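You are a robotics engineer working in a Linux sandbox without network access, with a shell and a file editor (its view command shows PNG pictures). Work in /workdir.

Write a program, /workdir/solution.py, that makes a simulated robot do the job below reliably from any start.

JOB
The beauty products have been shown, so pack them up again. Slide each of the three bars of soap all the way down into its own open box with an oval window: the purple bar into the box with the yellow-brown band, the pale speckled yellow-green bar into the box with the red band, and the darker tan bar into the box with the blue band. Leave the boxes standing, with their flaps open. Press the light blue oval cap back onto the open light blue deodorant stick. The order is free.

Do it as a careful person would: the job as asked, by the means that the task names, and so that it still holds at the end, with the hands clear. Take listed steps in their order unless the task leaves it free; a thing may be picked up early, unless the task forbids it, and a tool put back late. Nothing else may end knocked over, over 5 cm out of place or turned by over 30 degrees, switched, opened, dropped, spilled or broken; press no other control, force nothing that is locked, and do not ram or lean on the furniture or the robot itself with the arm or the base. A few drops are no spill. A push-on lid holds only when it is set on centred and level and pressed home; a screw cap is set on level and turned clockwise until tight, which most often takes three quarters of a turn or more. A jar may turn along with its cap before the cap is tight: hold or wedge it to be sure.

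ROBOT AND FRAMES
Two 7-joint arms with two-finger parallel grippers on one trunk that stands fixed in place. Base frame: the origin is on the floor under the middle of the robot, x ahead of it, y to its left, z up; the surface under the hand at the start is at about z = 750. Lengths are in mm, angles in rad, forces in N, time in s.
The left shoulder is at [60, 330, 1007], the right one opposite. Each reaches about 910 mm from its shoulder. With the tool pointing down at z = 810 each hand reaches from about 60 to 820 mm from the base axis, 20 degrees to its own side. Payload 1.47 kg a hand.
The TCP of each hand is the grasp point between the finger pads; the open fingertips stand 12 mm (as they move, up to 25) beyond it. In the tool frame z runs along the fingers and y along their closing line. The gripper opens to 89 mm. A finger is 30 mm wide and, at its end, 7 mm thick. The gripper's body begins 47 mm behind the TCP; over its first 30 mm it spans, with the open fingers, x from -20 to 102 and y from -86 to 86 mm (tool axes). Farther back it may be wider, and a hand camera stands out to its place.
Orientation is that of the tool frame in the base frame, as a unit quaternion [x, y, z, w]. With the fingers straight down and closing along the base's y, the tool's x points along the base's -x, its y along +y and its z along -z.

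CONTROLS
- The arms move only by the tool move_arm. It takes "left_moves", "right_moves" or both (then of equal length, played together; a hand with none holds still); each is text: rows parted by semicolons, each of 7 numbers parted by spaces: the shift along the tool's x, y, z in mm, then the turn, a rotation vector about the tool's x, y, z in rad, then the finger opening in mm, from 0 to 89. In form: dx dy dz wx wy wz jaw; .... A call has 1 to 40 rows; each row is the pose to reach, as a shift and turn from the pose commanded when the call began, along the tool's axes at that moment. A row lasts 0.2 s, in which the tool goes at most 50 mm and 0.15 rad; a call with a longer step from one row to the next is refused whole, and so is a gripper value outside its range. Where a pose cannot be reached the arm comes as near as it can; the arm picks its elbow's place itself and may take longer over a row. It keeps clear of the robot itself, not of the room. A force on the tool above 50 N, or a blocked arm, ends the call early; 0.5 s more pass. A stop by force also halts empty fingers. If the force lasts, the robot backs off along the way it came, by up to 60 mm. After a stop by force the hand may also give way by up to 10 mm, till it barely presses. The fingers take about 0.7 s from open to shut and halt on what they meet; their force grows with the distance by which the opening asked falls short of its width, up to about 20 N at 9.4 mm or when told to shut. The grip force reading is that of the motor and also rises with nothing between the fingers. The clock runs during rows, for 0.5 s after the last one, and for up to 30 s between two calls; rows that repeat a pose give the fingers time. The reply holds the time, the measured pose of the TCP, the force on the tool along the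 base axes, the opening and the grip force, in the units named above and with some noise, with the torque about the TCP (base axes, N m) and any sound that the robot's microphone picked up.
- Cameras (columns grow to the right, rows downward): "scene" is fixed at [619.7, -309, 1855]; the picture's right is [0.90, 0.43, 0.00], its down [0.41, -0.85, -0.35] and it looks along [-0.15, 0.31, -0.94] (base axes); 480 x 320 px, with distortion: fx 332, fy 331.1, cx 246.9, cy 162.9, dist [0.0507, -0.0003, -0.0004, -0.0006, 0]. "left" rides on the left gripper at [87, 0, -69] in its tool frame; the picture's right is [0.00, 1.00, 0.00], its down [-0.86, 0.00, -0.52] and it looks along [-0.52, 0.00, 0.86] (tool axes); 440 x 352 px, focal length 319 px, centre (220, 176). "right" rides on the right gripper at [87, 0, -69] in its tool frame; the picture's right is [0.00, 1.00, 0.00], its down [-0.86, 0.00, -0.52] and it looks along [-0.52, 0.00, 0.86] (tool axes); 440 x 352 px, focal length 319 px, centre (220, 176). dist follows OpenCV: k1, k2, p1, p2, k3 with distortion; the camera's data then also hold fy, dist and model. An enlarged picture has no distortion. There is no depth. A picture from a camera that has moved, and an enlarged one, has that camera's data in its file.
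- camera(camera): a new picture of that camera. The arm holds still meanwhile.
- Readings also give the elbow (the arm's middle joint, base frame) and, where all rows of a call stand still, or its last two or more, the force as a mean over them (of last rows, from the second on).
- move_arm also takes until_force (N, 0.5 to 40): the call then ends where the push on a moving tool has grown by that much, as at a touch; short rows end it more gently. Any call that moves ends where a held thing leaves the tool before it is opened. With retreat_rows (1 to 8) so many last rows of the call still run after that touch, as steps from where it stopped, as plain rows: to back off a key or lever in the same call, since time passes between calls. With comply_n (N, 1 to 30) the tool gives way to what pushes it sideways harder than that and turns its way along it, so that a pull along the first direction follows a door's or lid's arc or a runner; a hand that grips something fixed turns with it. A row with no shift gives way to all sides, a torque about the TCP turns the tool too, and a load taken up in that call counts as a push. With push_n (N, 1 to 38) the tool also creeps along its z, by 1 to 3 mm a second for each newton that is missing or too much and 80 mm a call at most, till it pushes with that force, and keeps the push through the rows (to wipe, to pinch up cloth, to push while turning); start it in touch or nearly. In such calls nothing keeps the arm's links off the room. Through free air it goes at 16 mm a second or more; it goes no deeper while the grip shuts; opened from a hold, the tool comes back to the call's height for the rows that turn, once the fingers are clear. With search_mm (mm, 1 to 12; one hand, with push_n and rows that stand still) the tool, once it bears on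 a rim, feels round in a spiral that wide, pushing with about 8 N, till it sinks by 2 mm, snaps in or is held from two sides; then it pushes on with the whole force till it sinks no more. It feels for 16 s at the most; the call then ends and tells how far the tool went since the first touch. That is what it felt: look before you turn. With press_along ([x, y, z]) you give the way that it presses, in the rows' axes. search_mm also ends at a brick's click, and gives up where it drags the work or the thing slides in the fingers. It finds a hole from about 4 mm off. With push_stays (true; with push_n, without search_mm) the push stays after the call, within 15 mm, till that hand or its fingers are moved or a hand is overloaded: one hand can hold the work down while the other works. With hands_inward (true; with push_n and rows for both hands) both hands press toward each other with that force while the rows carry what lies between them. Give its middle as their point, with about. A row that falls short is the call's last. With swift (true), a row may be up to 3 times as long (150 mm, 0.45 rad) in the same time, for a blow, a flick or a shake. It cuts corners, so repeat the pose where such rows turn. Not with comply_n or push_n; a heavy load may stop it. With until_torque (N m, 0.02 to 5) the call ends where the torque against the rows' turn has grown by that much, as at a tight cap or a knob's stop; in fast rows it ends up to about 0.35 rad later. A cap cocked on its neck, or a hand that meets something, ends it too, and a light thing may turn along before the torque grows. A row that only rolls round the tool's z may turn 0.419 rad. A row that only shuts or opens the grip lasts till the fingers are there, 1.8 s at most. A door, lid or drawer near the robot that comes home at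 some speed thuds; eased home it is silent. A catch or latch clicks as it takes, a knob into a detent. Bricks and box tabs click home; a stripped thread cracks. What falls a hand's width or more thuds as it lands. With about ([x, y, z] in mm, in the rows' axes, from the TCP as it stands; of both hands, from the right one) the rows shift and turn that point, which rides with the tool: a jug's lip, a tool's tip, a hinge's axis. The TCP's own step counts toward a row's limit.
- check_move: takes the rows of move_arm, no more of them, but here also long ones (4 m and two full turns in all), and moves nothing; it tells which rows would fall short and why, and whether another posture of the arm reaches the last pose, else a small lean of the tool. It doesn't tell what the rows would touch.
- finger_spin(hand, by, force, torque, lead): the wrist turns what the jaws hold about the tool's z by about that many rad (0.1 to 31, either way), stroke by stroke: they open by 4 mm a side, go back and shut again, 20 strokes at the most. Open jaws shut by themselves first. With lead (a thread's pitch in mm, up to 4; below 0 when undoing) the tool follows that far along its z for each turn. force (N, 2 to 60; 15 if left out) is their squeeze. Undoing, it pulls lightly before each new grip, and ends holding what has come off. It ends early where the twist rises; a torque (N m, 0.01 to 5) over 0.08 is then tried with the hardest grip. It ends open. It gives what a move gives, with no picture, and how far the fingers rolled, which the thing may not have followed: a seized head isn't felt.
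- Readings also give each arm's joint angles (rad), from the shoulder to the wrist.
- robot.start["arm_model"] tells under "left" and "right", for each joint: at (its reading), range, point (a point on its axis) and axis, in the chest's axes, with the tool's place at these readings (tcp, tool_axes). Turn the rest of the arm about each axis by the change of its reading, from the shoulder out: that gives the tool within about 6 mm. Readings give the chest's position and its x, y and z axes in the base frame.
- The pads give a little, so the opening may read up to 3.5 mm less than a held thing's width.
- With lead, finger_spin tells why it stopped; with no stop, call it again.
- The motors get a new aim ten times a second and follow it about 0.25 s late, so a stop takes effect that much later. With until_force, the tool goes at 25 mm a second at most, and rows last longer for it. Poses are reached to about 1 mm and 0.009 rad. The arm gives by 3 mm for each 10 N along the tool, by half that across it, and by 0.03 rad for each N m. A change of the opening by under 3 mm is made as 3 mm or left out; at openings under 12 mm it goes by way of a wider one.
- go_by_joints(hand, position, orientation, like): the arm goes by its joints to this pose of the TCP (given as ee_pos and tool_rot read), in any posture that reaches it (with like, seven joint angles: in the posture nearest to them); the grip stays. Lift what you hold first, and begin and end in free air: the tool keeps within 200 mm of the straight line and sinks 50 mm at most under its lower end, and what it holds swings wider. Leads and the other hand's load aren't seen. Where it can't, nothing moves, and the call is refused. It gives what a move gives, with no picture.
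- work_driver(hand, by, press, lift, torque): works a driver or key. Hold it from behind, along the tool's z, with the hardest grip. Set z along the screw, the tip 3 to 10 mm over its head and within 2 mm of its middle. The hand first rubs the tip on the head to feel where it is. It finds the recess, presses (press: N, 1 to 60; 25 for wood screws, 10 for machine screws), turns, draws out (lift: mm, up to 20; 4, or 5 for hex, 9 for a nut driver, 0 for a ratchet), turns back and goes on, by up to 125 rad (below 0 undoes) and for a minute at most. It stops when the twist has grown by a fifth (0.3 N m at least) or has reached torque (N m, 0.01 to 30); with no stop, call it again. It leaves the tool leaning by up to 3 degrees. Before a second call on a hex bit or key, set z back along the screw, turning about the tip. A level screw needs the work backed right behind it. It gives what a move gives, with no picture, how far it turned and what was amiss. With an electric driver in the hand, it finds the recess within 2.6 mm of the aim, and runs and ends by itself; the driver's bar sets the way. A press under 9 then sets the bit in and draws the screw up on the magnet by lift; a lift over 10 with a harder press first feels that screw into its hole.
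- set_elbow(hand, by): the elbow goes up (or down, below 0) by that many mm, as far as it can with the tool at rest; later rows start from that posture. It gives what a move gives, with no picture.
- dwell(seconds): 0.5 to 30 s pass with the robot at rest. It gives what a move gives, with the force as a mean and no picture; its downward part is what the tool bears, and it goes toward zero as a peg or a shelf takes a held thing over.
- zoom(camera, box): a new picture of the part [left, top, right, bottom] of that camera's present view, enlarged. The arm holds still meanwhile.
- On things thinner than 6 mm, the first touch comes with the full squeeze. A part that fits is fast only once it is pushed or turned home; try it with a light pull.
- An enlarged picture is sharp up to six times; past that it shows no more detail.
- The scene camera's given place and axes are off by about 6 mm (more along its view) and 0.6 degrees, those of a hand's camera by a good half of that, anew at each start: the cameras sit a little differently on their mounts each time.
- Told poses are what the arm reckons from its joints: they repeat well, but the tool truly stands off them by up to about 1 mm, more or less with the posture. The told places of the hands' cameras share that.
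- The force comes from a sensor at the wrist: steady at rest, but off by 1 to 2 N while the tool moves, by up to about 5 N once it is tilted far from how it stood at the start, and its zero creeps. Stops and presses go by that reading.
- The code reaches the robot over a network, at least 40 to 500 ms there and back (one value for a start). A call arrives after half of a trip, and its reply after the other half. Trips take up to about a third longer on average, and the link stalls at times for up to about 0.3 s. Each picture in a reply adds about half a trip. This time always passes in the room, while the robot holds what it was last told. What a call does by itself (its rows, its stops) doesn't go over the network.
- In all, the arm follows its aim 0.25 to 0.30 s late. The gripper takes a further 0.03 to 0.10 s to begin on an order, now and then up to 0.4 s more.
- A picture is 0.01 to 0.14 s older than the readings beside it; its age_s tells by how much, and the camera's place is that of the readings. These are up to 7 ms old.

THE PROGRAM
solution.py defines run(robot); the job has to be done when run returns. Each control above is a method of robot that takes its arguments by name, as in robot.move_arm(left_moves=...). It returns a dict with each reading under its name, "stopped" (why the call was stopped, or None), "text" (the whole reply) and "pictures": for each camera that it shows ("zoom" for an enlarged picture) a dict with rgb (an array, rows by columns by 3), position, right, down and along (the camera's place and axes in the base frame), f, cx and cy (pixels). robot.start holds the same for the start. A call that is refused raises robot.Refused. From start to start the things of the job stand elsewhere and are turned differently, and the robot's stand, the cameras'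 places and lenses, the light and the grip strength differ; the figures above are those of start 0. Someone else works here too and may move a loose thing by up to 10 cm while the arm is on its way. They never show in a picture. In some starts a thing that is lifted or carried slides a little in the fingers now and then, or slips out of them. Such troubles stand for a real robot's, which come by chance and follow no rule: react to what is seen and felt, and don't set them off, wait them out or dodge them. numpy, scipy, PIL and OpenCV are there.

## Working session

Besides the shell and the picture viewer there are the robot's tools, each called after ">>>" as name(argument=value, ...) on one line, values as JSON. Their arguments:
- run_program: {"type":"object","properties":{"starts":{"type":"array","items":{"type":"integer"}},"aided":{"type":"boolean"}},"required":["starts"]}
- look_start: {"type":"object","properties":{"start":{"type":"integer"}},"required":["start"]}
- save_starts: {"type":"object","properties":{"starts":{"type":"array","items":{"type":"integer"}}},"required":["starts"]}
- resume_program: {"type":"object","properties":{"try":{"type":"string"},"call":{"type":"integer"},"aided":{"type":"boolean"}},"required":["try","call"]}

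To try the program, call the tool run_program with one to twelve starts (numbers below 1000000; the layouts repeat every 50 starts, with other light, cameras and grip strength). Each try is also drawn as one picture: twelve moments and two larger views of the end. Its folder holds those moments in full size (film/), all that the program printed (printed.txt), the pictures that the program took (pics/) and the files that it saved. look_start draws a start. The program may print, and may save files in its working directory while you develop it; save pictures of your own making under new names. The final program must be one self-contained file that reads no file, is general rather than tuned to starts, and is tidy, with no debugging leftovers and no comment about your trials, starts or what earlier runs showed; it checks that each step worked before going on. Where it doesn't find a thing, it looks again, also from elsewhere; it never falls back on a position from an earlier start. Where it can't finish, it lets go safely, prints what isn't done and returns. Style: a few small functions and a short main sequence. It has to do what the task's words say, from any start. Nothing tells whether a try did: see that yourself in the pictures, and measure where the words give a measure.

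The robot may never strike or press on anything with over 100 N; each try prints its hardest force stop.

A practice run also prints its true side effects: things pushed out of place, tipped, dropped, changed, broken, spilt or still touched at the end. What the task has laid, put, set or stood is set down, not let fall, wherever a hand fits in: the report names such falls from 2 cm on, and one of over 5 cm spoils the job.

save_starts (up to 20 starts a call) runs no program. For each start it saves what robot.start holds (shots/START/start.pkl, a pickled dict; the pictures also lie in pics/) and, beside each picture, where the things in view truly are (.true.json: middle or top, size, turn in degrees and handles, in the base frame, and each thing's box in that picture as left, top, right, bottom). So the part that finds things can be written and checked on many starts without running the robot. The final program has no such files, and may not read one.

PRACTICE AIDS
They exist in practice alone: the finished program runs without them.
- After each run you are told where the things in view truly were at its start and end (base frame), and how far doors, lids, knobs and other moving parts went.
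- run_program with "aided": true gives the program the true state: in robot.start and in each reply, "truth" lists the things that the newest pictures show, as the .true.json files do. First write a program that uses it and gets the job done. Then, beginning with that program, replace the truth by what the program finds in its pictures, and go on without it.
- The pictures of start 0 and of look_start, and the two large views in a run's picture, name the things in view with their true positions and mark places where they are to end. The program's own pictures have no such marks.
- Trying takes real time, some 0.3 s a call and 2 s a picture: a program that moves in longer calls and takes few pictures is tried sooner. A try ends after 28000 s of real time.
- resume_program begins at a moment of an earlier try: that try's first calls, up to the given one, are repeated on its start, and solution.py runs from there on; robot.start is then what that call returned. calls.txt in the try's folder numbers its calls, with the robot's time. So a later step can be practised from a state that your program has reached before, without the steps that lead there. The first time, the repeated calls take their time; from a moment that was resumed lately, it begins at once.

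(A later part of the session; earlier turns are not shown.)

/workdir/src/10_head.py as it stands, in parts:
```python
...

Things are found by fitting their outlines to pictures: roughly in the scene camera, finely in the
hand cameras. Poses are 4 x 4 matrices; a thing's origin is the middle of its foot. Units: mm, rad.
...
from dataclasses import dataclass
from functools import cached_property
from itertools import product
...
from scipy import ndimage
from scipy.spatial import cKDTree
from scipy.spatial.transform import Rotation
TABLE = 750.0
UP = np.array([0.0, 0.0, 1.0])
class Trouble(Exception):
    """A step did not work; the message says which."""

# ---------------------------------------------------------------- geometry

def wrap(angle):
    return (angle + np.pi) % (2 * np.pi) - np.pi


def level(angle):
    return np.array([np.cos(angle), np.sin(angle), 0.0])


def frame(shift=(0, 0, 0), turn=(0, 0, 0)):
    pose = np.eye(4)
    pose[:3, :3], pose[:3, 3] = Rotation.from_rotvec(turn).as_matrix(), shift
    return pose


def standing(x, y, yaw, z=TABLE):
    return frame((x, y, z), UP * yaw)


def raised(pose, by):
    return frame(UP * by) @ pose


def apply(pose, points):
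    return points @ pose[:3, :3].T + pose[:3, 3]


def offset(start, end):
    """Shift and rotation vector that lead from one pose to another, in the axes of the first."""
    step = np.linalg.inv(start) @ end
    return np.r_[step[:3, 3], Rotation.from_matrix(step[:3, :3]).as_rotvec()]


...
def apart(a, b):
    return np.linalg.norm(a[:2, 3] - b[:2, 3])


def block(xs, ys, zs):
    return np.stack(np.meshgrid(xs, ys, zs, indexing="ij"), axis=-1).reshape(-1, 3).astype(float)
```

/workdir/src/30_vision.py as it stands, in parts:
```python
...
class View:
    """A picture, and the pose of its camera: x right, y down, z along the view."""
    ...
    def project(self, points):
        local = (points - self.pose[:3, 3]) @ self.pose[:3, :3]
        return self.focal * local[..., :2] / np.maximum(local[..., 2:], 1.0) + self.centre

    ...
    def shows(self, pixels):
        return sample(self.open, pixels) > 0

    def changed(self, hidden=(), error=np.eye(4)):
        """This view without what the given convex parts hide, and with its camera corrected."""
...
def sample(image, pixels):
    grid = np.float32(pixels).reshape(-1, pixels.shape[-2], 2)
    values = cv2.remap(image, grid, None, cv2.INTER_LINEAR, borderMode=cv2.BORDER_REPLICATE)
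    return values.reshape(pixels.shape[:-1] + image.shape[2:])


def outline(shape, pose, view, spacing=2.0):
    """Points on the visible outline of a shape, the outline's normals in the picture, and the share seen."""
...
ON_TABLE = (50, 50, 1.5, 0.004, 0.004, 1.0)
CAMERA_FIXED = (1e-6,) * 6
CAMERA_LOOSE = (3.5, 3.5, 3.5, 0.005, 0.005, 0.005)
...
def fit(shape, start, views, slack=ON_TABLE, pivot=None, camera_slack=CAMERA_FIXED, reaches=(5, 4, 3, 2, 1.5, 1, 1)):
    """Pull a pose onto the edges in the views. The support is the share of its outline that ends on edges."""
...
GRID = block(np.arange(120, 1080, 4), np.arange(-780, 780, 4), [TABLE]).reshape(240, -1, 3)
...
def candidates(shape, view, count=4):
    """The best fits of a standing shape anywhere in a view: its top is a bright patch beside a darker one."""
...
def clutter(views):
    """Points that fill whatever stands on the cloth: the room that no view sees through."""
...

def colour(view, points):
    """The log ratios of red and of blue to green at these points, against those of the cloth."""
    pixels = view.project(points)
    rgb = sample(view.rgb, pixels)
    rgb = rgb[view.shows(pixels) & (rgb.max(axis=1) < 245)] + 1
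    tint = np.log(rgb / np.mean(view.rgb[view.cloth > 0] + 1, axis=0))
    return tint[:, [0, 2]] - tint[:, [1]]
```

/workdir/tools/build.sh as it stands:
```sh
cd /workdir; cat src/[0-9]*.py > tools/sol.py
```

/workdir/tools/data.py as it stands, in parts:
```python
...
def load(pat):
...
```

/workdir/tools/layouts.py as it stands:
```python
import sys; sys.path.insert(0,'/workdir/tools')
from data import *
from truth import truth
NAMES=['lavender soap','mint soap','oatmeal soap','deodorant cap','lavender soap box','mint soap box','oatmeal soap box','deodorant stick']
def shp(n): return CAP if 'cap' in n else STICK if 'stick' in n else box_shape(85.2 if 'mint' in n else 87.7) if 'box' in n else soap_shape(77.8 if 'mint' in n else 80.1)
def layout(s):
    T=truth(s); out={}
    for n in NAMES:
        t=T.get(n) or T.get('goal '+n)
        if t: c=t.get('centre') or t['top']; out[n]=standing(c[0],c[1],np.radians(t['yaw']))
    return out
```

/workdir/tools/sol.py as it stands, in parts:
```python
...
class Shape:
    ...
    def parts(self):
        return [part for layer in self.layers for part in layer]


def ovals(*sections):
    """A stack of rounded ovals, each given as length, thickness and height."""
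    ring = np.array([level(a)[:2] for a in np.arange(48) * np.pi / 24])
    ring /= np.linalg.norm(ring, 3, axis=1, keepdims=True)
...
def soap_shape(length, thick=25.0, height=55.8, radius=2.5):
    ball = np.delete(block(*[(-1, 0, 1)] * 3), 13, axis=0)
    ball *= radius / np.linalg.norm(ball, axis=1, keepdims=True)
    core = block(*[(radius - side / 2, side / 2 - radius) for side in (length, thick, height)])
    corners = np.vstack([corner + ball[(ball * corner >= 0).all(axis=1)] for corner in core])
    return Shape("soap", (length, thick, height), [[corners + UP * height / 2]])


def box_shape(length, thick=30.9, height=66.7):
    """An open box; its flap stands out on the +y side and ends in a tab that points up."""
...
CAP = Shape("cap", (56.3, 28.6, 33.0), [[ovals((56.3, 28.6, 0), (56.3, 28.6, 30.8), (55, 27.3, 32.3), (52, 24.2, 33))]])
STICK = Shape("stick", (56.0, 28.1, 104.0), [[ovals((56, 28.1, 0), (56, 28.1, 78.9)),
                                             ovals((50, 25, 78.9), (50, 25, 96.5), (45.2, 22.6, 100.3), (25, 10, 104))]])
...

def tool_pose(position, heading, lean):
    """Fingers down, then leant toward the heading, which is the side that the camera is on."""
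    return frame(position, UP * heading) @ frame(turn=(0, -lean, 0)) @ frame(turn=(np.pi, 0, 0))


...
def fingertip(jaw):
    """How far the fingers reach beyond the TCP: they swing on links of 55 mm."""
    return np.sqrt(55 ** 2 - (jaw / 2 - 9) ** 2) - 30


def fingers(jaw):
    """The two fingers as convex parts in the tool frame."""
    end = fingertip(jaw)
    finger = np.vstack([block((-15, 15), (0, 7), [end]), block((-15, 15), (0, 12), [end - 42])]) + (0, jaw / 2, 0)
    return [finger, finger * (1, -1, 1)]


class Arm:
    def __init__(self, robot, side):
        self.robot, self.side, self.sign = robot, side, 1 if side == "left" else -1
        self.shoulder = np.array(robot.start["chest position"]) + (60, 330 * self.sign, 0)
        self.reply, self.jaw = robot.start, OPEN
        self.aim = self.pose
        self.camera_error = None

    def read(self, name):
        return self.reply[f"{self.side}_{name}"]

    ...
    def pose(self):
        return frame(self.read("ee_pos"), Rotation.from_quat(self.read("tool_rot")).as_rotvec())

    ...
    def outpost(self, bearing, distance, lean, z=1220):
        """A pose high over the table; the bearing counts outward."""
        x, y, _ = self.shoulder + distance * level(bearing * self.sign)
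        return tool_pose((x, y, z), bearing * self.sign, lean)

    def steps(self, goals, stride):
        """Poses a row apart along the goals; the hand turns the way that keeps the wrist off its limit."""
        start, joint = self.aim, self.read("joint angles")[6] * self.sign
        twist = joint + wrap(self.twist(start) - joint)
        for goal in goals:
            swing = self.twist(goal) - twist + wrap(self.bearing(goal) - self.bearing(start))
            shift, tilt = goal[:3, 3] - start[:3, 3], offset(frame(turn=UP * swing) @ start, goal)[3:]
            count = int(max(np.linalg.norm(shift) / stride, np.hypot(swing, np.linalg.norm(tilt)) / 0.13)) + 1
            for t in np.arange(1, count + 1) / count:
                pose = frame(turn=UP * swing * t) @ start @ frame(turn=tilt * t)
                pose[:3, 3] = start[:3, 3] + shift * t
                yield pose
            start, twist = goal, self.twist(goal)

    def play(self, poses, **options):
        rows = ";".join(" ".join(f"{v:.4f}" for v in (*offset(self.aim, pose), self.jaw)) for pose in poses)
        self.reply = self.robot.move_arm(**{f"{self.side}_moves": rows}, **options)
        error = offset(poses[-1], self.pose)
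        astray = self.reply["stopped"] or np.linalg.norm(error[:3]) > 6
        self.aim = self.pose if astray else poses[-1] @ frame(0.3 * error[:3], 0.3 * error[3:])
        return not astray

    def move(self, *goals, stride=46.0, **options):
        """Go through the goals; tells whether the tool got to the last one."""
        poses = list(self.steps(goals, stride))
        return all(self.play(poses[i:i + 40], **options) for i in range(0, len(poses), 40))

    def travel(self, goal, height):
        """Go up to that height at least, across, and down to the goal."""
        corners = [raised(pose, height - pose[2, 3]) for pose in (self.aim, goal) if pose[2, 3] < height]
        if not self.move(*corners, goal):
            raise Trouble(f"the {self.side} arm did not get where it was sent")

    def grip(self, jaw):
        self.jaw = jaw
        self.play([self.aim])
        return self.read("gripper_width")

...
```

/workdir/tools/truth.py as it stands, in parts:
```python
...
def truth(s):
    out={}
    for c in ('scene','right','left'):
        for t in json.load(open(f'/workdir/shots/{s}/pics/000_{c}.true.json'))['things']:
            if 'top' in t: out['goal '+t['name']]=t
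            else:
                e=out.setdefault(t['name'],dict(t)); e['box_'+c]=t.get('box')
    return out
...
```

```bash
cd /workdir
python - <<'E'
s=open('/workdir/src/30_vision.py').read()
i=s.index('def colour(')
s=s[:i]+'''def redness(shape, pose, view):
    """How much redder than the cloth some points of a soap are, or those of a box's end walls and band."""
    eye, points = apply(np.linalg.inv(pose), view.pose[:3, 3]), filling(shape.parts[-1], 6) * 0.8 + UP * 5
    if shape.kind == "box":
        length, thick, height = shape.size
        end = block([np.sign(eye[0]) * length / 2], np.arange(-12, 13, 3), np.arange(8, 60, 3))
        band = block(np.arange(-40, 41, 2), [-thick / 2], height - np.array([4, 8]))
        points = np.vstack([end[:len(end) * int(abs(eye[0]) > length / 2 + 20)], band[:len(band) * int(eye[1] < -40)]])
    if not len(points):
        return []
    pixels = view.project(apply(pose, points))
    rgb = sample(view.rgb, pixels)
    rgb = rgb[view.shows(pixels) & (rgb.max(axis=1) < 245)]
    return list(np.log((rgb + 1) / np.mean(view.rgb[view.cloth > 0] + 1, axis=0)) @ (1, -1.2, 0.2))


'''
open('/workdir/src/30_vision.py','w').write(s)
s=open('/workdir/src/10_head.py').read()
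s=s.replace('from scipy.spatial import','from scipy.optimize import linear_sum_assignment\nfrom scipy.spatial import').replace('import cKDTree','import Delaunay, cKDTree')
s=s.rstrip()+'''


def filling(corners, step):
    """Points that fill the block round the corners."""
    spans = zip(corners.min(axis=0), corners.max(axis=0))
    return block(*[np.linspace(low, high, int((high - low) / step) + 2) for low, high in spans])


'''
open('/workdir/src/10_head.py','w').write(s)
s=open('/workdir/src/20_shapes.py').read()
s=s.replace('''        return [part for layer in self.layers for part in layer]
''','''        return [part for layer in self.layers for part in layer]

    @cached_property
    def points(self):
        return np.vstack([filling(part, 6) for part in self.parts])
''')
s=s.rstrip()+'''

# Each thing's shape, and how much redder than the cloth it looks.
THINGS = {
    "yellow-brown box": (box_shape(87.7), 0.15), "red box": (box_shape(85.2), 0.42), "blue box": (box_shape(87.7), -0.15),
    "stick": (STICK, 0.0),
    "purple soap": (soap_shape(80.1), 0.25), "speckled soap": (soap_shape(77.8), -0.04), "tan soap": (soap_shape(80.1), 0.03),
    "cap": (CAP, 0.0),
}
JOBS = {"purple soap": "yellow-brown box", "speckled soap": "red box", "tan soap": "blue box", "cap": "stick"}
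SEAT = {"box": 2.0, "stick": 79.0}   # how high the foot of a soap or of the cap is when it is home


@dataclass(eq=False)
class Thing:
    name: str
    shape: Shape
    pose: np.ndarray

    @property
    def parts(self):
        return [apply(self.pose, part) for part in self.shape.parts]


'''
open('/workdir/src/20_shapes.py','w').write(s)
E
cat > src/40_arm.py <<'E'
# ---------------------------------------------------------------- an arm

OPEN = 89.0
CLEAR = TABLE + 133   # hand and load travel above this
MOUNT = frame((87, 0, -69), (0, -0.545, 0)) @ frame(turn=UP * np.pi / 2)   # the camera in the tool frame
FOCAL, PICTURE = 319.0, np.array([440, 352])
HOME = (0.1, 430, 0.35)


def tool_pose(position, heading, lean):
    """Fingers down, then leant toward the heading, which is the side that the camera is on."""
    return frame(position, UP * heading) @ frame(turn=(0, -lean, 0)) @ frame(turn=(np.pi, 0, 0))


def heading_of(tool):
    return np.arctan2(tool[..., 0, 1], -tool[..., 1, 1])


def fingertip(jaw):
    """How far the fingers reach beyond the TCP: they swing on links of 55 mm."""
    return np.sqrt(55 ** 2 - (jaw / 2 - 9) ** 2) - 30


def fingers(jaw):
    """The two fingers as convex parts in the tool frame."""
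    end = fingertip(jaw)
    finger = np.vstack([block((-15, 15), (0, 7), [end]), block((-15, 15), (0, 12), [end - 42])]) + (0, jaw / 2, 0)
    return [finger, finger * (1, -1, 1)]


@cache
def hand(jaw):
    """Points that fill fingers, links, body, camera and wrist, in the tool frame."""
    blocks = [((-15, 15), (-jaw / 2 - 25, jaw / 2 + 25), (-47, -28)), ((-20, 20), (-jaw / 2 - 41, jaw / 2 + 41), (-77, -47)),
              ((-38, 38), (-55, 55), (-160, -65)), ((-62, -38), (-25, 25), (-122, -85)), ((38, 105), (-18, 18), (-105, -69)),
              ((-40, 40), (-40, 40), (-200, -160)), ((-121, -30), (-45, 45), (-280, -215))]
    return np.vstack([filling(finger, 7) for finger in fingers(jaw)] + [filling(block(*b), 15) for b in blocks])


class Arm:
    def __init__(self, robot, side):
        self.robot, self.side, self.sign = robot, side, 1 if side == "left" else -1
        self.shoulder = np.array(robot.start["chest position"]) + (60, 330 * self.sign, 0)
        self.take_in(robot.start)
        self.aim, self.jaw = self.pose, OPEN
        self.other, self.parked = None, False
        self.camera_error, self.calibrated = np.eye(4), False
        self.load = None   # the thing held, posed in the tool frame

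    def take_in(self, reply):
        self.reply = reply
        self.pose = frame(self.read("ee_pos"), Rotation.from_quat(self.read("tool_rot")).as_rotvec())

    def read(self, name):
        return self.reply[f"{self.side}_{name}"]

    def bearing(self, tool):
        return np.arctan2(tool[..., 1, 3] - self.shoulder[1], tool[..., 0, 3] - self.shoulder[0])

    def twist(self, tool):
        """About how far the last joint is turned in that pose."""
        return wrap(heading_of(tool) - self.bearing(tool))

    def strain(self, tools):
        """How awkward these tool poses are for the arm; infinite where it cannot take them."""
        along = tools[..., :3, 2]
        flange = tools[..., :3, 3] - 247 * along
        reach = flange - self.shoulder
        axial = (reach * along).sum(axis=-1)
        wrist = np.hypot(axial, np.linalg.norm(reach - axial[..., None] * along, axis=-1) - 76)
        twist, lean = np.abs(self.twist(tools)), np.arccos(np.clip(-along[..., 2], -1, 1))
        free = (flange[..., 0] > 170) & (np.hypot(reach[..., 0], reach[..., 1]) > 230)
        fine = free & (wrist < 636) & (twist < 2.4) & (lean < 1.1) & (np.abs(tools[..., 2, 1]) < 0.3)
        return np.where(fine, 0.05 * twist ** 2 * (1 + 3 * lean) + (np.maximum(wrist - 590, 0) / 70) ** 2, np.inf)

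    def outpost(self, bearing, distance, lean):
        """A pose high over the table; the bearing counts outward."""
        x, y, _ = self.shoulder + distance * level(bearing * self.sign)
        return tool_pose((x, y, 1220), bearing * self.sign, lean)

    def above(self, tool):
        """That pose, raised till hand and load clear what stands on the table."""
        points = np.vstack([hand(self.jaw), *(self.load.parts if self.load else [])])
        return raised(tool, max(CLEAR - apply(tool, points)[:, 2].min(), 0))

    def steps(self, goals, stride):
        """Poses a row apart along the goals; the hand turns the way that keeps the wrist off its limit."""
        start, joint = self.aim, self.read("joint angles")[6] * self.sign
        twist = joint + wrap(self.twist(start) - joint)
        for goal in goals:
            swing = self.twist(goal) - twist + wrap(self.bearing(goal) - self.bearing(start))
            shift, tilt = goal[:3, 3] - start[:3, 3], offset(frame(turn=UP * swing) @ start, goal)[3:]
            count = int(max(np.linalg.norm(shift) / stride, np.hypot(swing, np.linalg.norm(tilt)) / 0.13)) + 1
            for t in np.arange(1, count + 1) / count:
                pose = frame(turn=UP * swing * t) @ start @ frame(turn=tilt * t)
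                pose[:3, 3] = start[:3, 3] + shift * t
                yield pose
            start, twist = goal, self.twist(goal)

    def play(self, poses, **options):
        jaw = 0 if self.load else self.jaw
        rows = ";".join(" ".join(f"{v:.4f}" for v in (*offset(self.aim, pose), jaw)) for pose in poses)
        self.take_in(self.robot.move_arm(**{f"{self.side}_moves": rows}, **options))
        arrived = not self.reply["stopped"] and np.linalg.norm(offset(poses[-1], self.pose)[:3]) < 8
        self.aim = poses[-1] if arrived else self.pose
        if self.load and abs(self.read("gripper_width") + 1 - self.jaw) > 5:
            raise Dropped(self.load.name)
        return arrived

    def move(self, *goals, stride=46.0, **options):
        """Go through the goals; tells whether the tool got to the last one."""
        poses = list(self.steps(goals, stride))
        return all(self.play(poses[i:i + 40], **options) for i in range(0, len(poses), 40))

    def travel(self, goal):
        """Go up, across and down to the goal, with the other arm out of the way."""
        if not self.other.parked:
            self.other.parked = True
            self.other.go(self.other.outpost(*HOME))
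        self.parked = False
        self.go(goal)

    def go(self, goal):
        if not self.move(self.above(self.aim), self.above(goal), goal):
            raise Trouble(f"the {self.side} arm did not get where it was sent")

    def set_jaw(self, jaw):
        self.jaw, self.load = jaw, None
        self.play([self.aim])

    def cover(self, tool):
        """The parts that ride in front of the camera."""
        return [apply(tool, part) for part in fingers(self.jaw) + (self.load.parts if self.load else [])]

    def look(self, points=None):
        """A picture from the hand's camera, enlarged round the given points, with the fingers masked."""
        if points is None:
            picture = self.robot.camera(camera=self.side)["pictures"][self.side]
        else:
            pixels = np.clip(planned_view(self.pose @ MOUNT @ self.camera_error).project(points), 0, PICTURE)
            half = np.clip(((np.ptp(pixels, axis=0) / 2 + 25) / PICTURE).max(), 0.1, 0.5) * PICTURE
            middle = np.clip((pixels.min(axis=0) + pixels.max(axis=0)) / 2, half, PICTURE - half)
            box = [int(v) for v in np.r_[middle - half, middle + half].round()]
            picture = self.robot.zoom(camera=self.side, box=box)["pictures"]["zoom"]
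        axes = np.column_stack([picture[key] for key in ("right", "down", "along")])
        camera = frame(picture["position"], Rotation.from_matrix(axes).as_rotvec())
        self.pose = camera @ np.linalg.inv(MOUNT)
        view = View(picture["rgb"], camera, picture["f"], (picture["cx"], picture["cy"]))
        return view.changed([apply(self.pose, finger) for finger in fingers(self.jaw)], self.camera_error)


def planned_view(camera):
    return View(np.zeros((*PICTURE[::-1], 1)), camera, FOCAL, PICTURE / 2)


E
cat > src/50_scene.py <<'E'
# ---------------------------------------------------------------- finding the things

SWEEPS = [[(-0.8, 450, 0.45), (-0.45, 700, 0.6), (0.15, 700, 0.6), HOME],
          [(-0.4, 480, 0.1), (-0.7, 620, 0.6), (-0.15, 620, 0.75), (0.4, 560, 0.45)]]


class Scene:
    """The things found so far, by name, and points that fill everything else on the table."""

    def __init__(self):
        self.things, self.clutter, self.sweeps = {}, np.zeros((0, 3)), 0

    def others(self, *things):
        return [thing for thing in self.things.values() if thing.name not in [t.name for t in things if t]]

    def parts(self, *but):
        return [part for thing in self.others(*but) for part in thing.parts]

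    def obstacles(self, *but):
        return cKDTree(np.vstack([self.clutter] + [apply(t.pose, t.shape.points) for t in self.others(*but)]))

    def taken(self, pose, *but):
        return any(apart(pose, thing.pose) < 25 for thing in self.others(*but))


def best_vantage(arm, thing, scene, tools, liking):
    """Of some tool poses the one that shows the thing best, and its merit."""
    merits = liking - 0.3 * arm.strain(np.array(tools))
    for i in np.flatnonzero(np.isfinite(merits)):
        view = planned_view(tools[i] @ MOUNT).changed(arm.cover(tools[i]) + scene.parts(thing, arm.load))
        merits[i] += outline(thing.shape, thing.pose, view, 6.0)[2]
    return merits.max(), tools[merits.argmax()]


def slant_views(arm, thing):
    """Tool poses from which the camera looks down on the thing at a slant."""
    middle = apply(thing.pose, UP * thing.shape.size[2] / 2)
    for turn, (lean, slant) in product(np.arange(-1.6, 1.7, 0.4), [(0.05, -0.45), (0.9, 0.45), (1.05, 0.75)]):
        heading = arm.bearing(thing.pose) + turn
        tool = tool_pose((0, 0, CLEAR + 30), heading, lean)
        eye = (tool @ MOUNT)[:3, 3]
        shift = middle - eye - level(heading) * (eye[2] - middle[2]) * np.tan(slant)
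        yield frame(shift * (1, 1, 0)) @ tool


def inspect(arms, thing, scene):
    """Look at a thing from two sides. That gives its pose, its redness and the error of that hand's camera."""
    choices = [(arm, list(slant_views(arm, thing))) for arm in arms]
    arm, tools = max(choices, key=lambda choice: np.isfinite(choice[0].strain(np.array(choice[1]))).sum())
    views, fits, liking = [], [], np.zeros(len(tools))
    for _ in range(2):
        merit, tool = best_vantage(arm, thing, scene, tools, liking)
        if merit < -5:
            return None
        arm.travel(tool)
        views.append(arm.look(np.vstack(thing.parts)).changed(scene.parts(thing)))
        fits.append(max([fit(thing.shape, thing.pose, views[-1:])] + candidates(thing.shape, views[-1], 3),
                        key=lambda found: found.support))
        if fits[-1].support < 0.55:
            return None
        thing.pose = fits[-1].pose
        liking = 0.5 * np.abs(np.sin(0.8 * wrap(heading_of(np.array(tools)) - heading_of(tool))))
    between = frame((fits[0].pose - fits[1].pose)[:3, 3] / 2) @ thing.pose
    found = fit(thing.shape, between, views, camera_slack=np.array(CAMERA_LOOSE) * (0.4 if arm.calibrated else 1),
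                reaches=(6, 5, 4, 3, 2, 1.5, 1, 1))
    DEBUG("inspect", arm.side, thing, views, fits, found)
    if found.support < 0.7:
        return None
    thing.pose, arm.camera_error, arm.calibrated = found.pose, arm.camera_error @ found.camera_error, True
    tints = [tint for view in views for tint in redness(thing.shape, thing.pose, view.changed(error=found.camera_error))]
    return np.median(tints) if tints else np.nan


def guesses(shape, views):
    """Poses at which a shape may stand, the best supported first."""
    fits = sorted((found for view in views for found in candidates(shape, view)), key=lambda found: -found.support)
    rated = []
    for found in fits[:20]:
        near = [view for view in views if outline(shape, found.pose, view)[2] > 0.7]
        supports = sorted((fit(shape, found.pose, [view]).support for view in near), reverse=True)
        rated.append((np.mean((supports + [0.7, 0.0])[:2]), found.pose))
    return [pose for support, pose in sorted(rated, key=lambda item: -item[0]) if support > 0.55]


def find(arms, scene, names, views):
    """Find the named things, which are of one kind, and tell them apart by their colour."""
    shape, found, tried = THINGS[names[0]][0], [], []
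    for pose in guesses(shape, views):
        if len(found) < len(names) and not scene.taken(pose) and all(apart(pose, other) > 25 for other in tried):
            tried.append(pose)
            thing = Thing(f"thing {len(found)}", shape, pose)
            tint = inspect(arms, thing, scene)
            if tint is not None and not scene.taken(thing.pose):
                scene.things[thing.name] = thing
                found.append((thing, tint))
    misfit = np.array([[(tint - THINGS[name][1]) ** 2 for name in names] for _, tint in found]).reshape(-1, len(names))
    for i, j in zip(*linear_sum_assignment(np.nan_to_num(misfit))):
        scene.things[names[j]] = Thing(names[j], THINGS[names[j]][0], scene.things.pop(found[i][0].name).pose)
        DEBUG("found", scene.things[names[j]], found[i][1])


def survey(arms, scene, wanted):
    """Sweep the table with both hand cameras, find the wanted things, and map the rest."""
    views = []
    for arm in arms:
        arm.jaw = OPEN
        for post in SWEEPS[scene.sweeps % 2]:
            arm.travel(arm.outpost(*post))
            views.append((arm, arm.camera_error, arm.look()))
    scene.sweeps += 1
    for kind in ("box", "stick", "soap", "cap"):
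        names = [name for name in wanted if THINGS[name][0].kind == kind]
        if names:
            find(arms, scene, names, [view for _, _, view in views])
    scene.clutter = clutter([view.changed(scene.parts(), np.linalg.inv(error) @ arm.camera_error)
                             for arm, error, view in views])


def look_at(arm, thing, scene):
    """Measure the load's pose in the fingers, and fit the thing in the same picture."""
    view = arm.look(np.vstack(thing.parts + arm.cover(arm.pose)[2:]))
    if arm.load:
        held = fit(arm.load.shape, arm.pose @ arm.load.pose, [view], IN_FINGERS, arm.pose @ frame(UP * 15),
                   reaches=(8, 6, 4, 3, 2, 1.5, 1, 1))
        DEBUG("held", arm, view, held)
        if held.support > 0.5:
            arm.load.pose = np.linalg.inv(arm.pose) @ held.pose
    return view.changed(arm.cover(arm.pose)[2:] + scene.parts(thing, arm.load))


def locate(arm, thing, scene, tool):
    """Measure a thing's pose anew from near that tool pose, and follow the thing if it has been moved."""
    offsets = block((-150, -100, -50, 0, 50), (-60, 0, 60), [0])
    start = thing.pose
    for _ in range(3):
        near = arm.above(frame((thing.pose - start)[:3, 3]) @ tool)
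        tools = [frame(apply(frame(turn=UP * heading_of(near)), shift)) @ near for shift in offsets]
        merit, vantage = best_vantage(arm, thing, scene, tools, -np.linalg.norm(offsets, axis=1) / 700)
        if merit < -5:
            raise Trouble(f"the {thing.name} is out of the {arm.side} hand's reach")
        arm.travel(vantage)
        view = look_at(arm, thing, scene)
        found = fit(thing.shape, thing.pose, [view])
        DEBUG("locate", arm, thing, view, found)
        if found.support > 0.65:
            thing.pose = found.pose
            return view
        view = arm.look().changed(arm.cover(arm.pose) + scene.parts(thing, arm.load))
        fits = [found for found in candidates(thing.shape, view) if found.support > 0.7]
        if not fits:
            break
        thing.pose = max(fits, key=lambda found: found.support).pose
    del scene.things[thing.name]
    raise Trouble(f"the {thing.name} is not where it was")


E
cat > src/60_plan.py <<'E'
# ---------------------------------------------------------------- choosing hand and grip

Grip = namedtuple("Grip", "tool width back cost")   # tool: in the thing's frame; back: the way in is sideways by that
Plan = namedtuple("Plan", "cost arm grip item target end")   # end: the item's pose, in the target's frame if any
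RELAY = 2.0   # the cost of setting a thing down on the way, to take it anew


@cache
def grips(shape):
    """Ways to take a thing by its top, across its thickness or across its ends."""
    found, depth = [], 18 if shape.kind == "cap" else 14
    for quarter, lean, back in product(range(4), np.radians([0, 15, 30, 45, 55, 62]), (0, -35, 35)):
        heading, ends = quarter * np.pi / 2, quarter % 2
        width = shape.size[1 - ends]
        for shift in (0,) if ends else (0, 15 - shape.size[0] / 2):
            corner = UP * (shape.size[2] - depth) + level(heading) * shift
            tool = tool_pose(corner, heading, lean) @ frame((15 * np.clip(lean / 0.3, -1, 1), 0, -fingertip(width)))
            found.append(Grip(tool, width, back, 0.7 * lean ** 2 + 0.6 * ends + abs(shift) / 30 + abs(back) / 100))
    return found


def opening(grip):
    return min(grip.width + 22, OPEN)


def way_in(tool, back):
    """The poses by which the hand comes down to a grip, sideways under an overhang if need be."""
    outside = frame(level(heading_of(tool)) * back + UP * 3) @ tool
    return [raised(outside, 30), outside, tool]


def crowding(obstacles, points, tool, back=0):
    """The cost of how near these points of hand and load come to anything on their way in and out."""
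    high, outside, _ = way_in(tool, back)
    swept = np.vstack([apply(pose, points) for pose in (tool, outside, high, raised(high, 30), raised(high, 60))])
    gaps = obstacles.query(swept[swept[:, 2] < CLEAR + 5], distance_upper_bound=15)[0]
    return (15 - gaps.min(initial=15)) ** 2 / 25 + 0.02 * (gaps < 5).sum()


def plan_carry(arms, item, target, ends, obstacles):
    """The cheapest way to carry an item to one of the end poses in one grip."""
    options, best = [], Plan(np.inf, *[None] * 5)
    tools = np.array([grip.tool for grip in grips(item.shape)])
    for arm, end in product(arms, ends):
        goal = target.pose @ end if target else end
        low = np.array([item.pose @ tools, goal @ tools])
        high = low.copy()
        high[..., 2, 3] = CLEAR + item.shape.size[2] + 15
        strain = np.maximum(arm.strain(low), arm.strain(high)).sum(axis=0)
        options += [(cost + grip.cost, arm, grip, end, goal) for cost, grip in zip(strain, grips(item.shape))]
    for cost, arm, grip, end, goal in sorted(options, key=lambda option: option[0]):
        if cost >= best.cost:
            break
        points = np.vstack([hand(opening(grip)), apply(np.linalg.inv(grip.tool), item.shape.points)])
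        cost += crowding(obstacles[0], points, item.pose @ grip.tool, grip.back)
        if cost < best.cost:
            cost += crowding(obstacles[1], points, goal @ grip.tool)
        if cost < best.cost:
            best = Plan(cost, arm, grip, item, target, end)
    return best


def free_spots(scene, obstacles, count=8):
    """Open places on the cloth among the things, for setting one down."""
    spots = GRID[::12, ::12].reshape(-1, 3)
    spots = spots[scene.field.find_simplex(spots[:, :2]) >= 0]
    room = np.minimum(obstacles.query(spots + UP * 10)[0], obstacles.query(spots + UP * 60)[0])
    merit = np.minimum(room, 90) - 0.1 * np.hypot(spots[:, 0] - 450, spots[:, 1])
    return [spots[i] for i in np.argsort(-merit) if room[i] > 55][:count]


def plan_job(arms, scene, item, target):
    """The next carry that brings an item home: there at once, or to a place where it can be taken anew."""
    around, beside = scene.obstacles(item), scene.obstacles(item, target)
    seats = [frame(UP * SEAT[target.shape.kind], UP * turn) for turn in (0, np.pi)]
    best = plan_carry(arms, item, target, seats, (around, beside))
    for spot, yaw in product(free_spots(scene, around) if best.cost > RELAY else [], np.arange(6) * np.pi / 6):
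        poses = [frame(spot, UP * (yaw + turn)) for turn in (0, np.pi)]
        first = plan_carry(arms, item, None, poses, (around, around))
        if first.cost + RELAY < best.cost:
            then = plan_carry(arms, Thing(item.name, item.shape, first.end), target, seats, (around, beside))
            best = min(best, first._replace(cost=first.cost + RELAY + then.cost), key=lambda plan: plan.cost)
    return best


E
cat > src/70_act.py <<'E'
# ---------------------------------------------------------------- handling

TOUCH = 4.0   # N


def pick(plan, scene):
    arm, grip, item, planned = plan.arm, plan.grip, plan.item, plan.item.pose
    if not arm.calibrated and inspect([arm], item, scene) is not None:
        raise Replan
    arm.jaw = opening(grip)
    locate(arm, item, scene, item.pose @ grip.tool)
    if np.abs(offset(planned, item.pose) / (8, 8, 8, 0.15, 0.15, 0.15)).max() > 1:
        raise Trouble(f"the {item.name} has been moved")
    high, outside, tool = way_in(item.pose @ grip.tool, grip.back)
    arm.travel(high)
    if not arm.move(outside, tool, stride=4, until_force=TOUCH + 1):
        arm.move(outside, high, stride=10)
        raise Trouble(f"the fingers met something on their way to the {item.name}")
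    arm.set_jaw(0)
    if abs(arm.read("gripper_width") + 1 - grip.width) > 4:
        arm.set_jaw(opening(grip))
        arm.move(outside, high, stride=10)
        raise Trouble(f"the fingers missed the {item.name}")
    error = offset(tool, arm.pose) * (1, 0, 1, 0, 1, 0)
    arm.jaw, arm.load = grip.width, Thing(item.name, item.shape, np.linalg.inv(grip.tool @ frame(error[:3], error[3:])))
    arm.move(outside, high, stride=12)


def holding(arm, pose):
    """The tool pose that puts the load at that pose."""
    return pose @ np.linalg.inv(arm.load.pose)


def let_go(arm, scene):
    scene.things[arm.load.name].pose = arm.pose @ arm.load.pose
    arm.set_jaw(min(arm.jaw + 8, OPEN))
    arm.move(raised(arm.aim, 25), stride=10)


def set_down(arm, scene, pose, back=0):
    """Lower the load at that pose until the table bears it."""
    look_at(arm, arm.load, scene)
    high, outside, tool = way_in(holding(arm, pose), back)
    arm.travel(high)
    arm.move(raised(outside, 3), raised(tool, 6), stride=8)
    if arm.move(raised(tool, -8), stride=1, until_force=TOUCH):
        DEBUG("no touch")
    scene.things[arm.load.name].pose = pose
    arm.set_jaw(min(arm.jaw + 22, OPEN))
    arm.move(raised(outside, 3), high, stride=10)


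def line_up(arm, target, scene, seat):
    """Bring the load just over the target's mouth, and correct by pictures; tells whether the target is still there."""
    entry = raised(seat, target.shape.size[2] + 7 - seat[2, 3])
    arm.travel(holding(arm, target.pose @ entry))
    for _ in range(3):
        view = look_at(arm, target, scene)
        if outline(target.shape, target.pose, view)[2] > 0.3:
            found = fit(target.shape, target.pose, [view], NEARLY_FIXED, reaches=(2, 1.5, 1, 1))
            DEBUG("entry", arm, target, view, found)
            if found.support < 0.5:
                return False
            target.pose = found.pose
        error = offset(arm.pose @ arm.load.pose, target.pose @ entry)
        DEBUG("error", error)
        arm.move(arm.aim @ np.linalg.inv(arm.pose) @ holding(arm, target.pose @ entry), stride=10)
        if np.abs(error / (1, 1, 3, 0.02, 0.02, 0.02)).max() < 1:
            break
    return True


def enter(plan, scene):
    """Lower the load into the box or over the stick as far as the fingers may go."""
    arm, target = plan.arm, plan.target
    mouth = TABLE + target.shape.size[2]
    for _ in range(4):
        locate(arm, target, scene, holding(arm, target.pose @ plan.end))
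        tool = holding(arm, target.pose @ plan.end)
        if not np.isfinite(arm.strain(tool)):
            raise Trouble(f"the {target.name} is out of the {arm.side} hand's reach")
        if not line_up(arm, target, scene, plan.end):
            continue
        if target.shape.kind == "box":
            depth = apply(arm.aim, np.vstack(fingers(arm.jaw)))[:, 2].min() - mouth - 4.5
        else:
            depth = arm.aim[2, 3] - tool[2, 3]
        start = arm.aim
        arm.move(raised(start, -depth), stride=1.4, until_force=TOUCH)
        inside = mouth - (arm.pose @ arm.load.pose)[2, 3]
        DEBUG("inside", inside, arm.reply)
        if inside > 16:
            return
        print(f"the {arm.load.name} caught on the {target.name}")
        arm.move(raised(start, 5), stride=5)
    raise Trouble(f"the {arm.load.name} would not go to the {target.name}")


def press(arm, depth, force):
    """Push straight down; tells whether something snapped in."""
    heard = [arm.reply.get("heard")]
    arm.move(raised(arm.aim, -depth), stride=1.0, until_force=force)
    DEBUG("press", arm.reply)
    return any(heard + [arm.reply.get("heard")])


def is_home(plan, scene):
    """Whether the item's top shows where it is when the item is home."""
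    arm, item, target = plan.arm, plan.item, plan.target
    del scene.things[item.name]
    arm.jaw = OPEN
    view = locate(arm, target, scene, target.pose @ plan.end @ plan.grip.tool)
    DEBUG("home", plan, view)
    return True


def carry_out(plan, scene):
    """Do one carry; tells whether the item is home after it."""
    arm = plan.arm
    pick(plan, scene)
    try:
        if plan.target is None:
            set_down(arm, scene, plan.end)
            return False
        enter(plan, scene)
    except Dropped:
        raise
    except Trouble:
        set_down(arm, scene, plan.item.pose, plan.grip.back)
        raise
    if plan.item.shape.kind == "cap":
        press(arm, 12, 15)
    let_go(arm, scene)
    return is_home(plan, scene)


def run(robot):
    arms = left, right = Arm(robot, "left"), Arm(robot, "right")
    left.other, right.other = right, left
    scene, todo = Scene(), dict(JOBS)
    for _ in range(16):
        try:
            wanted = [name for pair in todo.items() for name in pair if name not in scene.things]
            if wanted and scene.sweeps < 4:
                survey(arms, scene, wanted)
                if scene.sweeps == 1:
                    scene.field = Delaunay([thing.pose[:2, 3] for thing in scene.things.values()])
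                continue
            plans = [plan_job(arms, scene, scene.things[item], scene.things[target])
                     for item, target in todo.items() if item in scene.things and target in scene.things]
            plan = min(plans, key=lambda plan: plan.cost, default=None)
            if plan is None or plan.cost == np.inf:
                break
            DEBUG("plan", plan, scene)
            if carry_out(plan, scene):
                del todo[plan.item.name]
        except Replan:
            pass
        except Dropped as dropped:
            print(f"the {dropped} slipped out of the fingers")
            del scene.things[str(dropped)]
            plan.arm.set_jaw(OPEN)
        except Trouble as trouble:
            print(trouble)
    for arm in arms:
        arm.go(arm.outpost(*HOME))
    for item, target in todo.items():
        print(f"not done: the {item} is not home at the {target}")
E
python - <<'E'
s=open('/workdir/src/10_head.py').read()
s=s.replace('import cached_property','import cache, cached_property')
s=s.replace('''# ---------------------------------------------------------------- geometry''','''class Dropped(Trouble):
    """The named thing has left the fingers."""


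class Replan(Exception):
    """"""


def DEBUG(*args):
    pass


# ---------------------------------------------------------------- geometry''')
open('/workdir/src/10_head.py','w').write(s)
s=open('/workdir/src/30_vision.py').read()
s=s.replace('CAMERA_FIXED = ','NEARLY_FIXED = (1, 1, 0.3, 0.001, 0.001, 0.01)\nIN_FINGERS = (2.0, 1.0, 1.5, 0.003, 0.02, 0.01)\nCAMERA_FIXED = ',1)
open('/workdir/src/30_vision.py','w').write(s)
E
sh tools/build.sh; cat > tools/plansim.py <<'E'
"""Offline: plan all layouts with true poses and true clutter boxes."""
import sys,time; sys.path.insert(0,'/workdir/tools')
from layouts import *
from truth import start
import sol
MY=dict(zip(NAMES,['purple soap','speckled soap','tan soap','cap','yellow-brown box','red box','blue box','stick']))
EXTRA={(2,'mint soap box'):None,(5,'deodorant cap'):(470,240),(20,'deodorant cap'):(729,159),(34,'deodorant cap'):(726,156),(35,'deodorant cap'):(728,158),(43,'deodorant cap'):(470,340)}
class R: pass
def setup(s):
    r=R(); r.start=start(s); arms=Arm(r,'left'),Arm(r,'right'); sc=Scene(); L=layout(s)
    for (k,n),p in EXTRA.items():
        if k==s and p: L[n]=standing(*p,-np.pi/2)
    for n,p in L.items(): sc.things[MY[n]]=Thing(MY[n],THINGS[MY[n]][0],p)
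    pts=[]
    for n,t in truth(s).items():
        if 'soap' not in n and 'deod' not in n and 'centre' in t and 'size' in t and 'foot_top_z' in t:
            a,b,_=t['size']; pts.append(apply(standing(*t['centre'][:2],np.radians(t.get('yaw',0)),0),filling(block((-a/2,a/2),(-b/2,b/2),t['foot_top_z']),8)))
    sc.clutter=np.vstack(pts); sc.field=Delaunay([t.pose[:2,3] for t in sc.things.values()])
    return arms,sc
def describe(p):
    t=p.grip.tool
    return f"{p.item.name[:3]}:{p.arm.side[0]}{'E' if p.grip.width>40 else 'T'}{np.degrees(np.arcsin(t[2,0])):.0f}{'b' if p.grip.back else ''}{'' if p.target else '>%d,%d'%tuple(p.end[:2,3])}({p.cost:.1f})"
def plans(s):
    arms,sc=setup(s); todo={a:b for a,b in JOBS.items() if a in sc.things and b in sc.things}; out=[]
    while todo and len(out)<9:
        p=min((plan_job(arms,sc,sc.things[a],sc.things[b]) for a,b in todo.items()),key=lambda p:p.cost)
        if p.cost==np.inf: print(s,'STUCK',todo); break
        out.append((p,p.item.pose@p.grip.tool,(p.target.pose@p.end if p.target else p.end)@p.grip.tool))
        if p.target: del todo[p.item.name]; del sc.things[p.item.name]
        else: p.item.pose=p.end
    return out
if __name__=='__main__':
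    for s in eval(sys.argv[1]):
        t=time.time(); P=plans(s); print(s,' '.join(describe(p[0]) for p in P),'%.0fs'%(time.time()-t),flush=True)
E
export OMP_NUM_THREADS=1; python tools/plansim.py 'range(25)' > /tmp/p1.txt & python tools/plansim.py 'range(25,50)' > /tmp/p2.txt; wait; cat /tmp/p1.txt /tmp/p2.txt
```

```text
0 tan:rT0(0.1) pur:rT0(0.1) spe:lT45(0.9) cap:lT55(1.5) 0s
1 spe:rT0(0.1) pur:rT0(0.1) tan:lT30(0.4) cap:lT45(0.8) 0s
2 tan:lT0(0.1) pur:lT30(0.3) cap:lT45(7.1) 37s
3 tan:rT0(0.0) spe:rT0(0.1) cap:rT15(0.2) pur:rE45(1.6) 0s
4 pur:rT30(0.2) tan:rT30(0.3) cap:lT45(0.9) spe:rT0(1.3) 0s
5 pur:rT0(0.1) tan:lT15(0.2) spe:lT45(0.6) cap:lT45(1.0) 0s
6 tan:lT0(0.0) pur:rT15(0.2) cap:rT30(0.4) spe:lT45(0.8) 0s
7 tan:rT0(0.1) spe:lT0(0.1) pur:lT30(0.2) cap:lT55(1.1) 0s
8 pur:rT0(0.1) spe:rT15(0.1) tan:lT0(0.3) cap:lE55b(1.8) 84s
9 spe:rT0(0.1) cap:lT0(0.1) pur:rT0(0.1) tan:lT30(0.4) 0s
10 spe:rT0(0.1) tan:rT15(0.2) pur:rT30(0.3) cap:lE30(0.8) 0s
11 tan:lT0(0.1) spe:lT30(0.2) cap:rT30(0.3) pur:rT15(0.3) 0s
12 STUCK {'cap': 'stick'}
12 spe:rT0(0.1) pur:rT15(0.1) tan:lT0(0.2) 1s
13 tan:lT0(0.0) spe:rT0(0.0) pur:rT0(0.1) cap:rT30(0.4) 0s
14 spe:lT0(0.0) tan:lT0(0.1) pur:rT30(0.4) cap:lE15(0.7) 0s
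15 tan:rT15(0.1) spe:lT0(0.1) pur:rT0(0.1) cap:lT30(0.4) 0s
16 tan:lT0(0.1) spe:lT30(0.2) pur:rT30(0.3) 0s
17 spe:rT0(0.0) tan:lT0(0.1) cap:lT0(0.1) pur:lT30(0.2) 0s
18 pur:rT0(0.1) tan:lT0(0.1) cap:lT30(0.8) spe:lT0>408,-108(15.3) spe:lT62(13.3) 5s
19 tan:rT0(0.0) cap:lT0(0.1) spe:rT0(0.3) pur:rT0(0.1) 0s
20 cap:lE15(1.0) spe:lE45>600,228(3.4) spe:lT0(0.2) tan:rT45>648,180(3.9) tan:lT15(0.3) pur:lT30(4.2) 44s
21 pur:rT0(0.1) spe:rT0(0.1) tan:rT30(0.3) cap:lT55(1.1) 0s
22 pur:lT0(0.0) tan:lT0(0.1) cap:lT30(0.5) spe:rT30(0.5) 0s
23 pur:rT0(0.0) tan:lT0(0.0) spe:rT15(0.3) 0s
24 tan:lT0(0.1) spe:rT0(0.1) cap:lT45(0.7) pur:lT30(1.1) 0s
25 pur:lT0(0.0) spe:lT15(0.1) tan:rE30(0.8) cap:lT0(2.6) 68s
26 spe:rT0(0.1) cap:lT0(0.2) tan:lT15(0.2) pur:lT30(1.3) 0s
27 tan:lT0(0.0) pur:rT15(0.1) spe:rT30(0.5) cap:lT55(1.4) 0s
28 spe:rT0(0.0) pur:lT0(0.0) tan:rT15(0.2) cap:lT0(0.2) 0s
29 spe:lT15(0.1) tan:lT0(0.1) pur:rT30(0.4) cap:lT30(0.5) 0s
30 tan:rT0(0.1) spe:lT0(0.1) pur:rT15(0.2) cap:lT45(1.1) 9s
31 spe:rT0(0.0) tan:lT0(0.1) pur:lT15(0.1) cap:rE45(1.3) 2s
32 tan:lT0(0.0) pur:lT15(0.1) spe:rE30(1.0) cap:lT55(1.5) 1s
33 pur:rT0(0.0) tan:lT0(0.0) spe:rT15(0.1) cap:lT30(0.4) 0s
34 STUCK {'speckled soap': 'red box'}
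34 pur:lT30(0.6) tan:lE30(1.1) cap:lT15>360,228(2.5) cap:rT0(0.1) 2s
35 STUCK {'purple soap': 'yellow-brown box'}
35 spe:lT30(0.5) cap:lT15(0.8) tan:lE30(1.0) 0s
36 tan:lT0(0.0) spe:rT0(0.1) cap:lT0(0.1) pur:lT15(0.4) 0s
37 spe:lT0(0.1) pur:lT15(0.1) tan:rT30(0.3) cap:lE45(1.4) 0s
38 tan:rT0(0.0) spe:rT15(0.2) cap:lT15(0.2) pur:lT45(0.9) 0s
39 spe:rT0(0.1) pur:rT30(0.2) tan:lE15(0.7) cap:rT55(1.0) 0s
40 pur:lT0(0.0) tan:lT0(0.4) spe:lT30(0.4) cap:lE55b(1.8) 73s
41 tan:rT0(0.0) spe:lT0(0.1) cap:lE45(1.1) pur:lT0b(1.9) 2s
42 tan:rT15(0.1) spe:rT0(0.1) pur:lT45(0.9) cap:lE45(1.1) 0s
43 pur:rT0(0.0) spe:lT0(0.1) tan:rT30(0.3) cap:lT0>312,132(3.9) cap:lE55(1.7) 4s
44 spe:rT0(0.1) tan:lT0(0.1) pur:lT15(0.2) cap:rE15(0.9) 0s
45 pur:lT0(0.0) spe:rT0(0.1) tan:rT15(0.1) cap:lE30(0.8) 0s
46 pur:lT0(0.0) tan:lT0(0.0) cap:lT0(0.2) spe:rT30(0.7) 0s
47 spe:rT0(0.0) pur:lT30(0.2) tan:rT0(0.2) cap:lT45(0.8) 0s
48 spe:lT0(0.0) pur:lT0(0.1) tan:rT15(0.2) cap:lE55b(2.1) 95s
49 pur:rT0(0.0) tan:lT0(0.1) spe:rT0(0.1) cap:lT45(2.0) 52s
```

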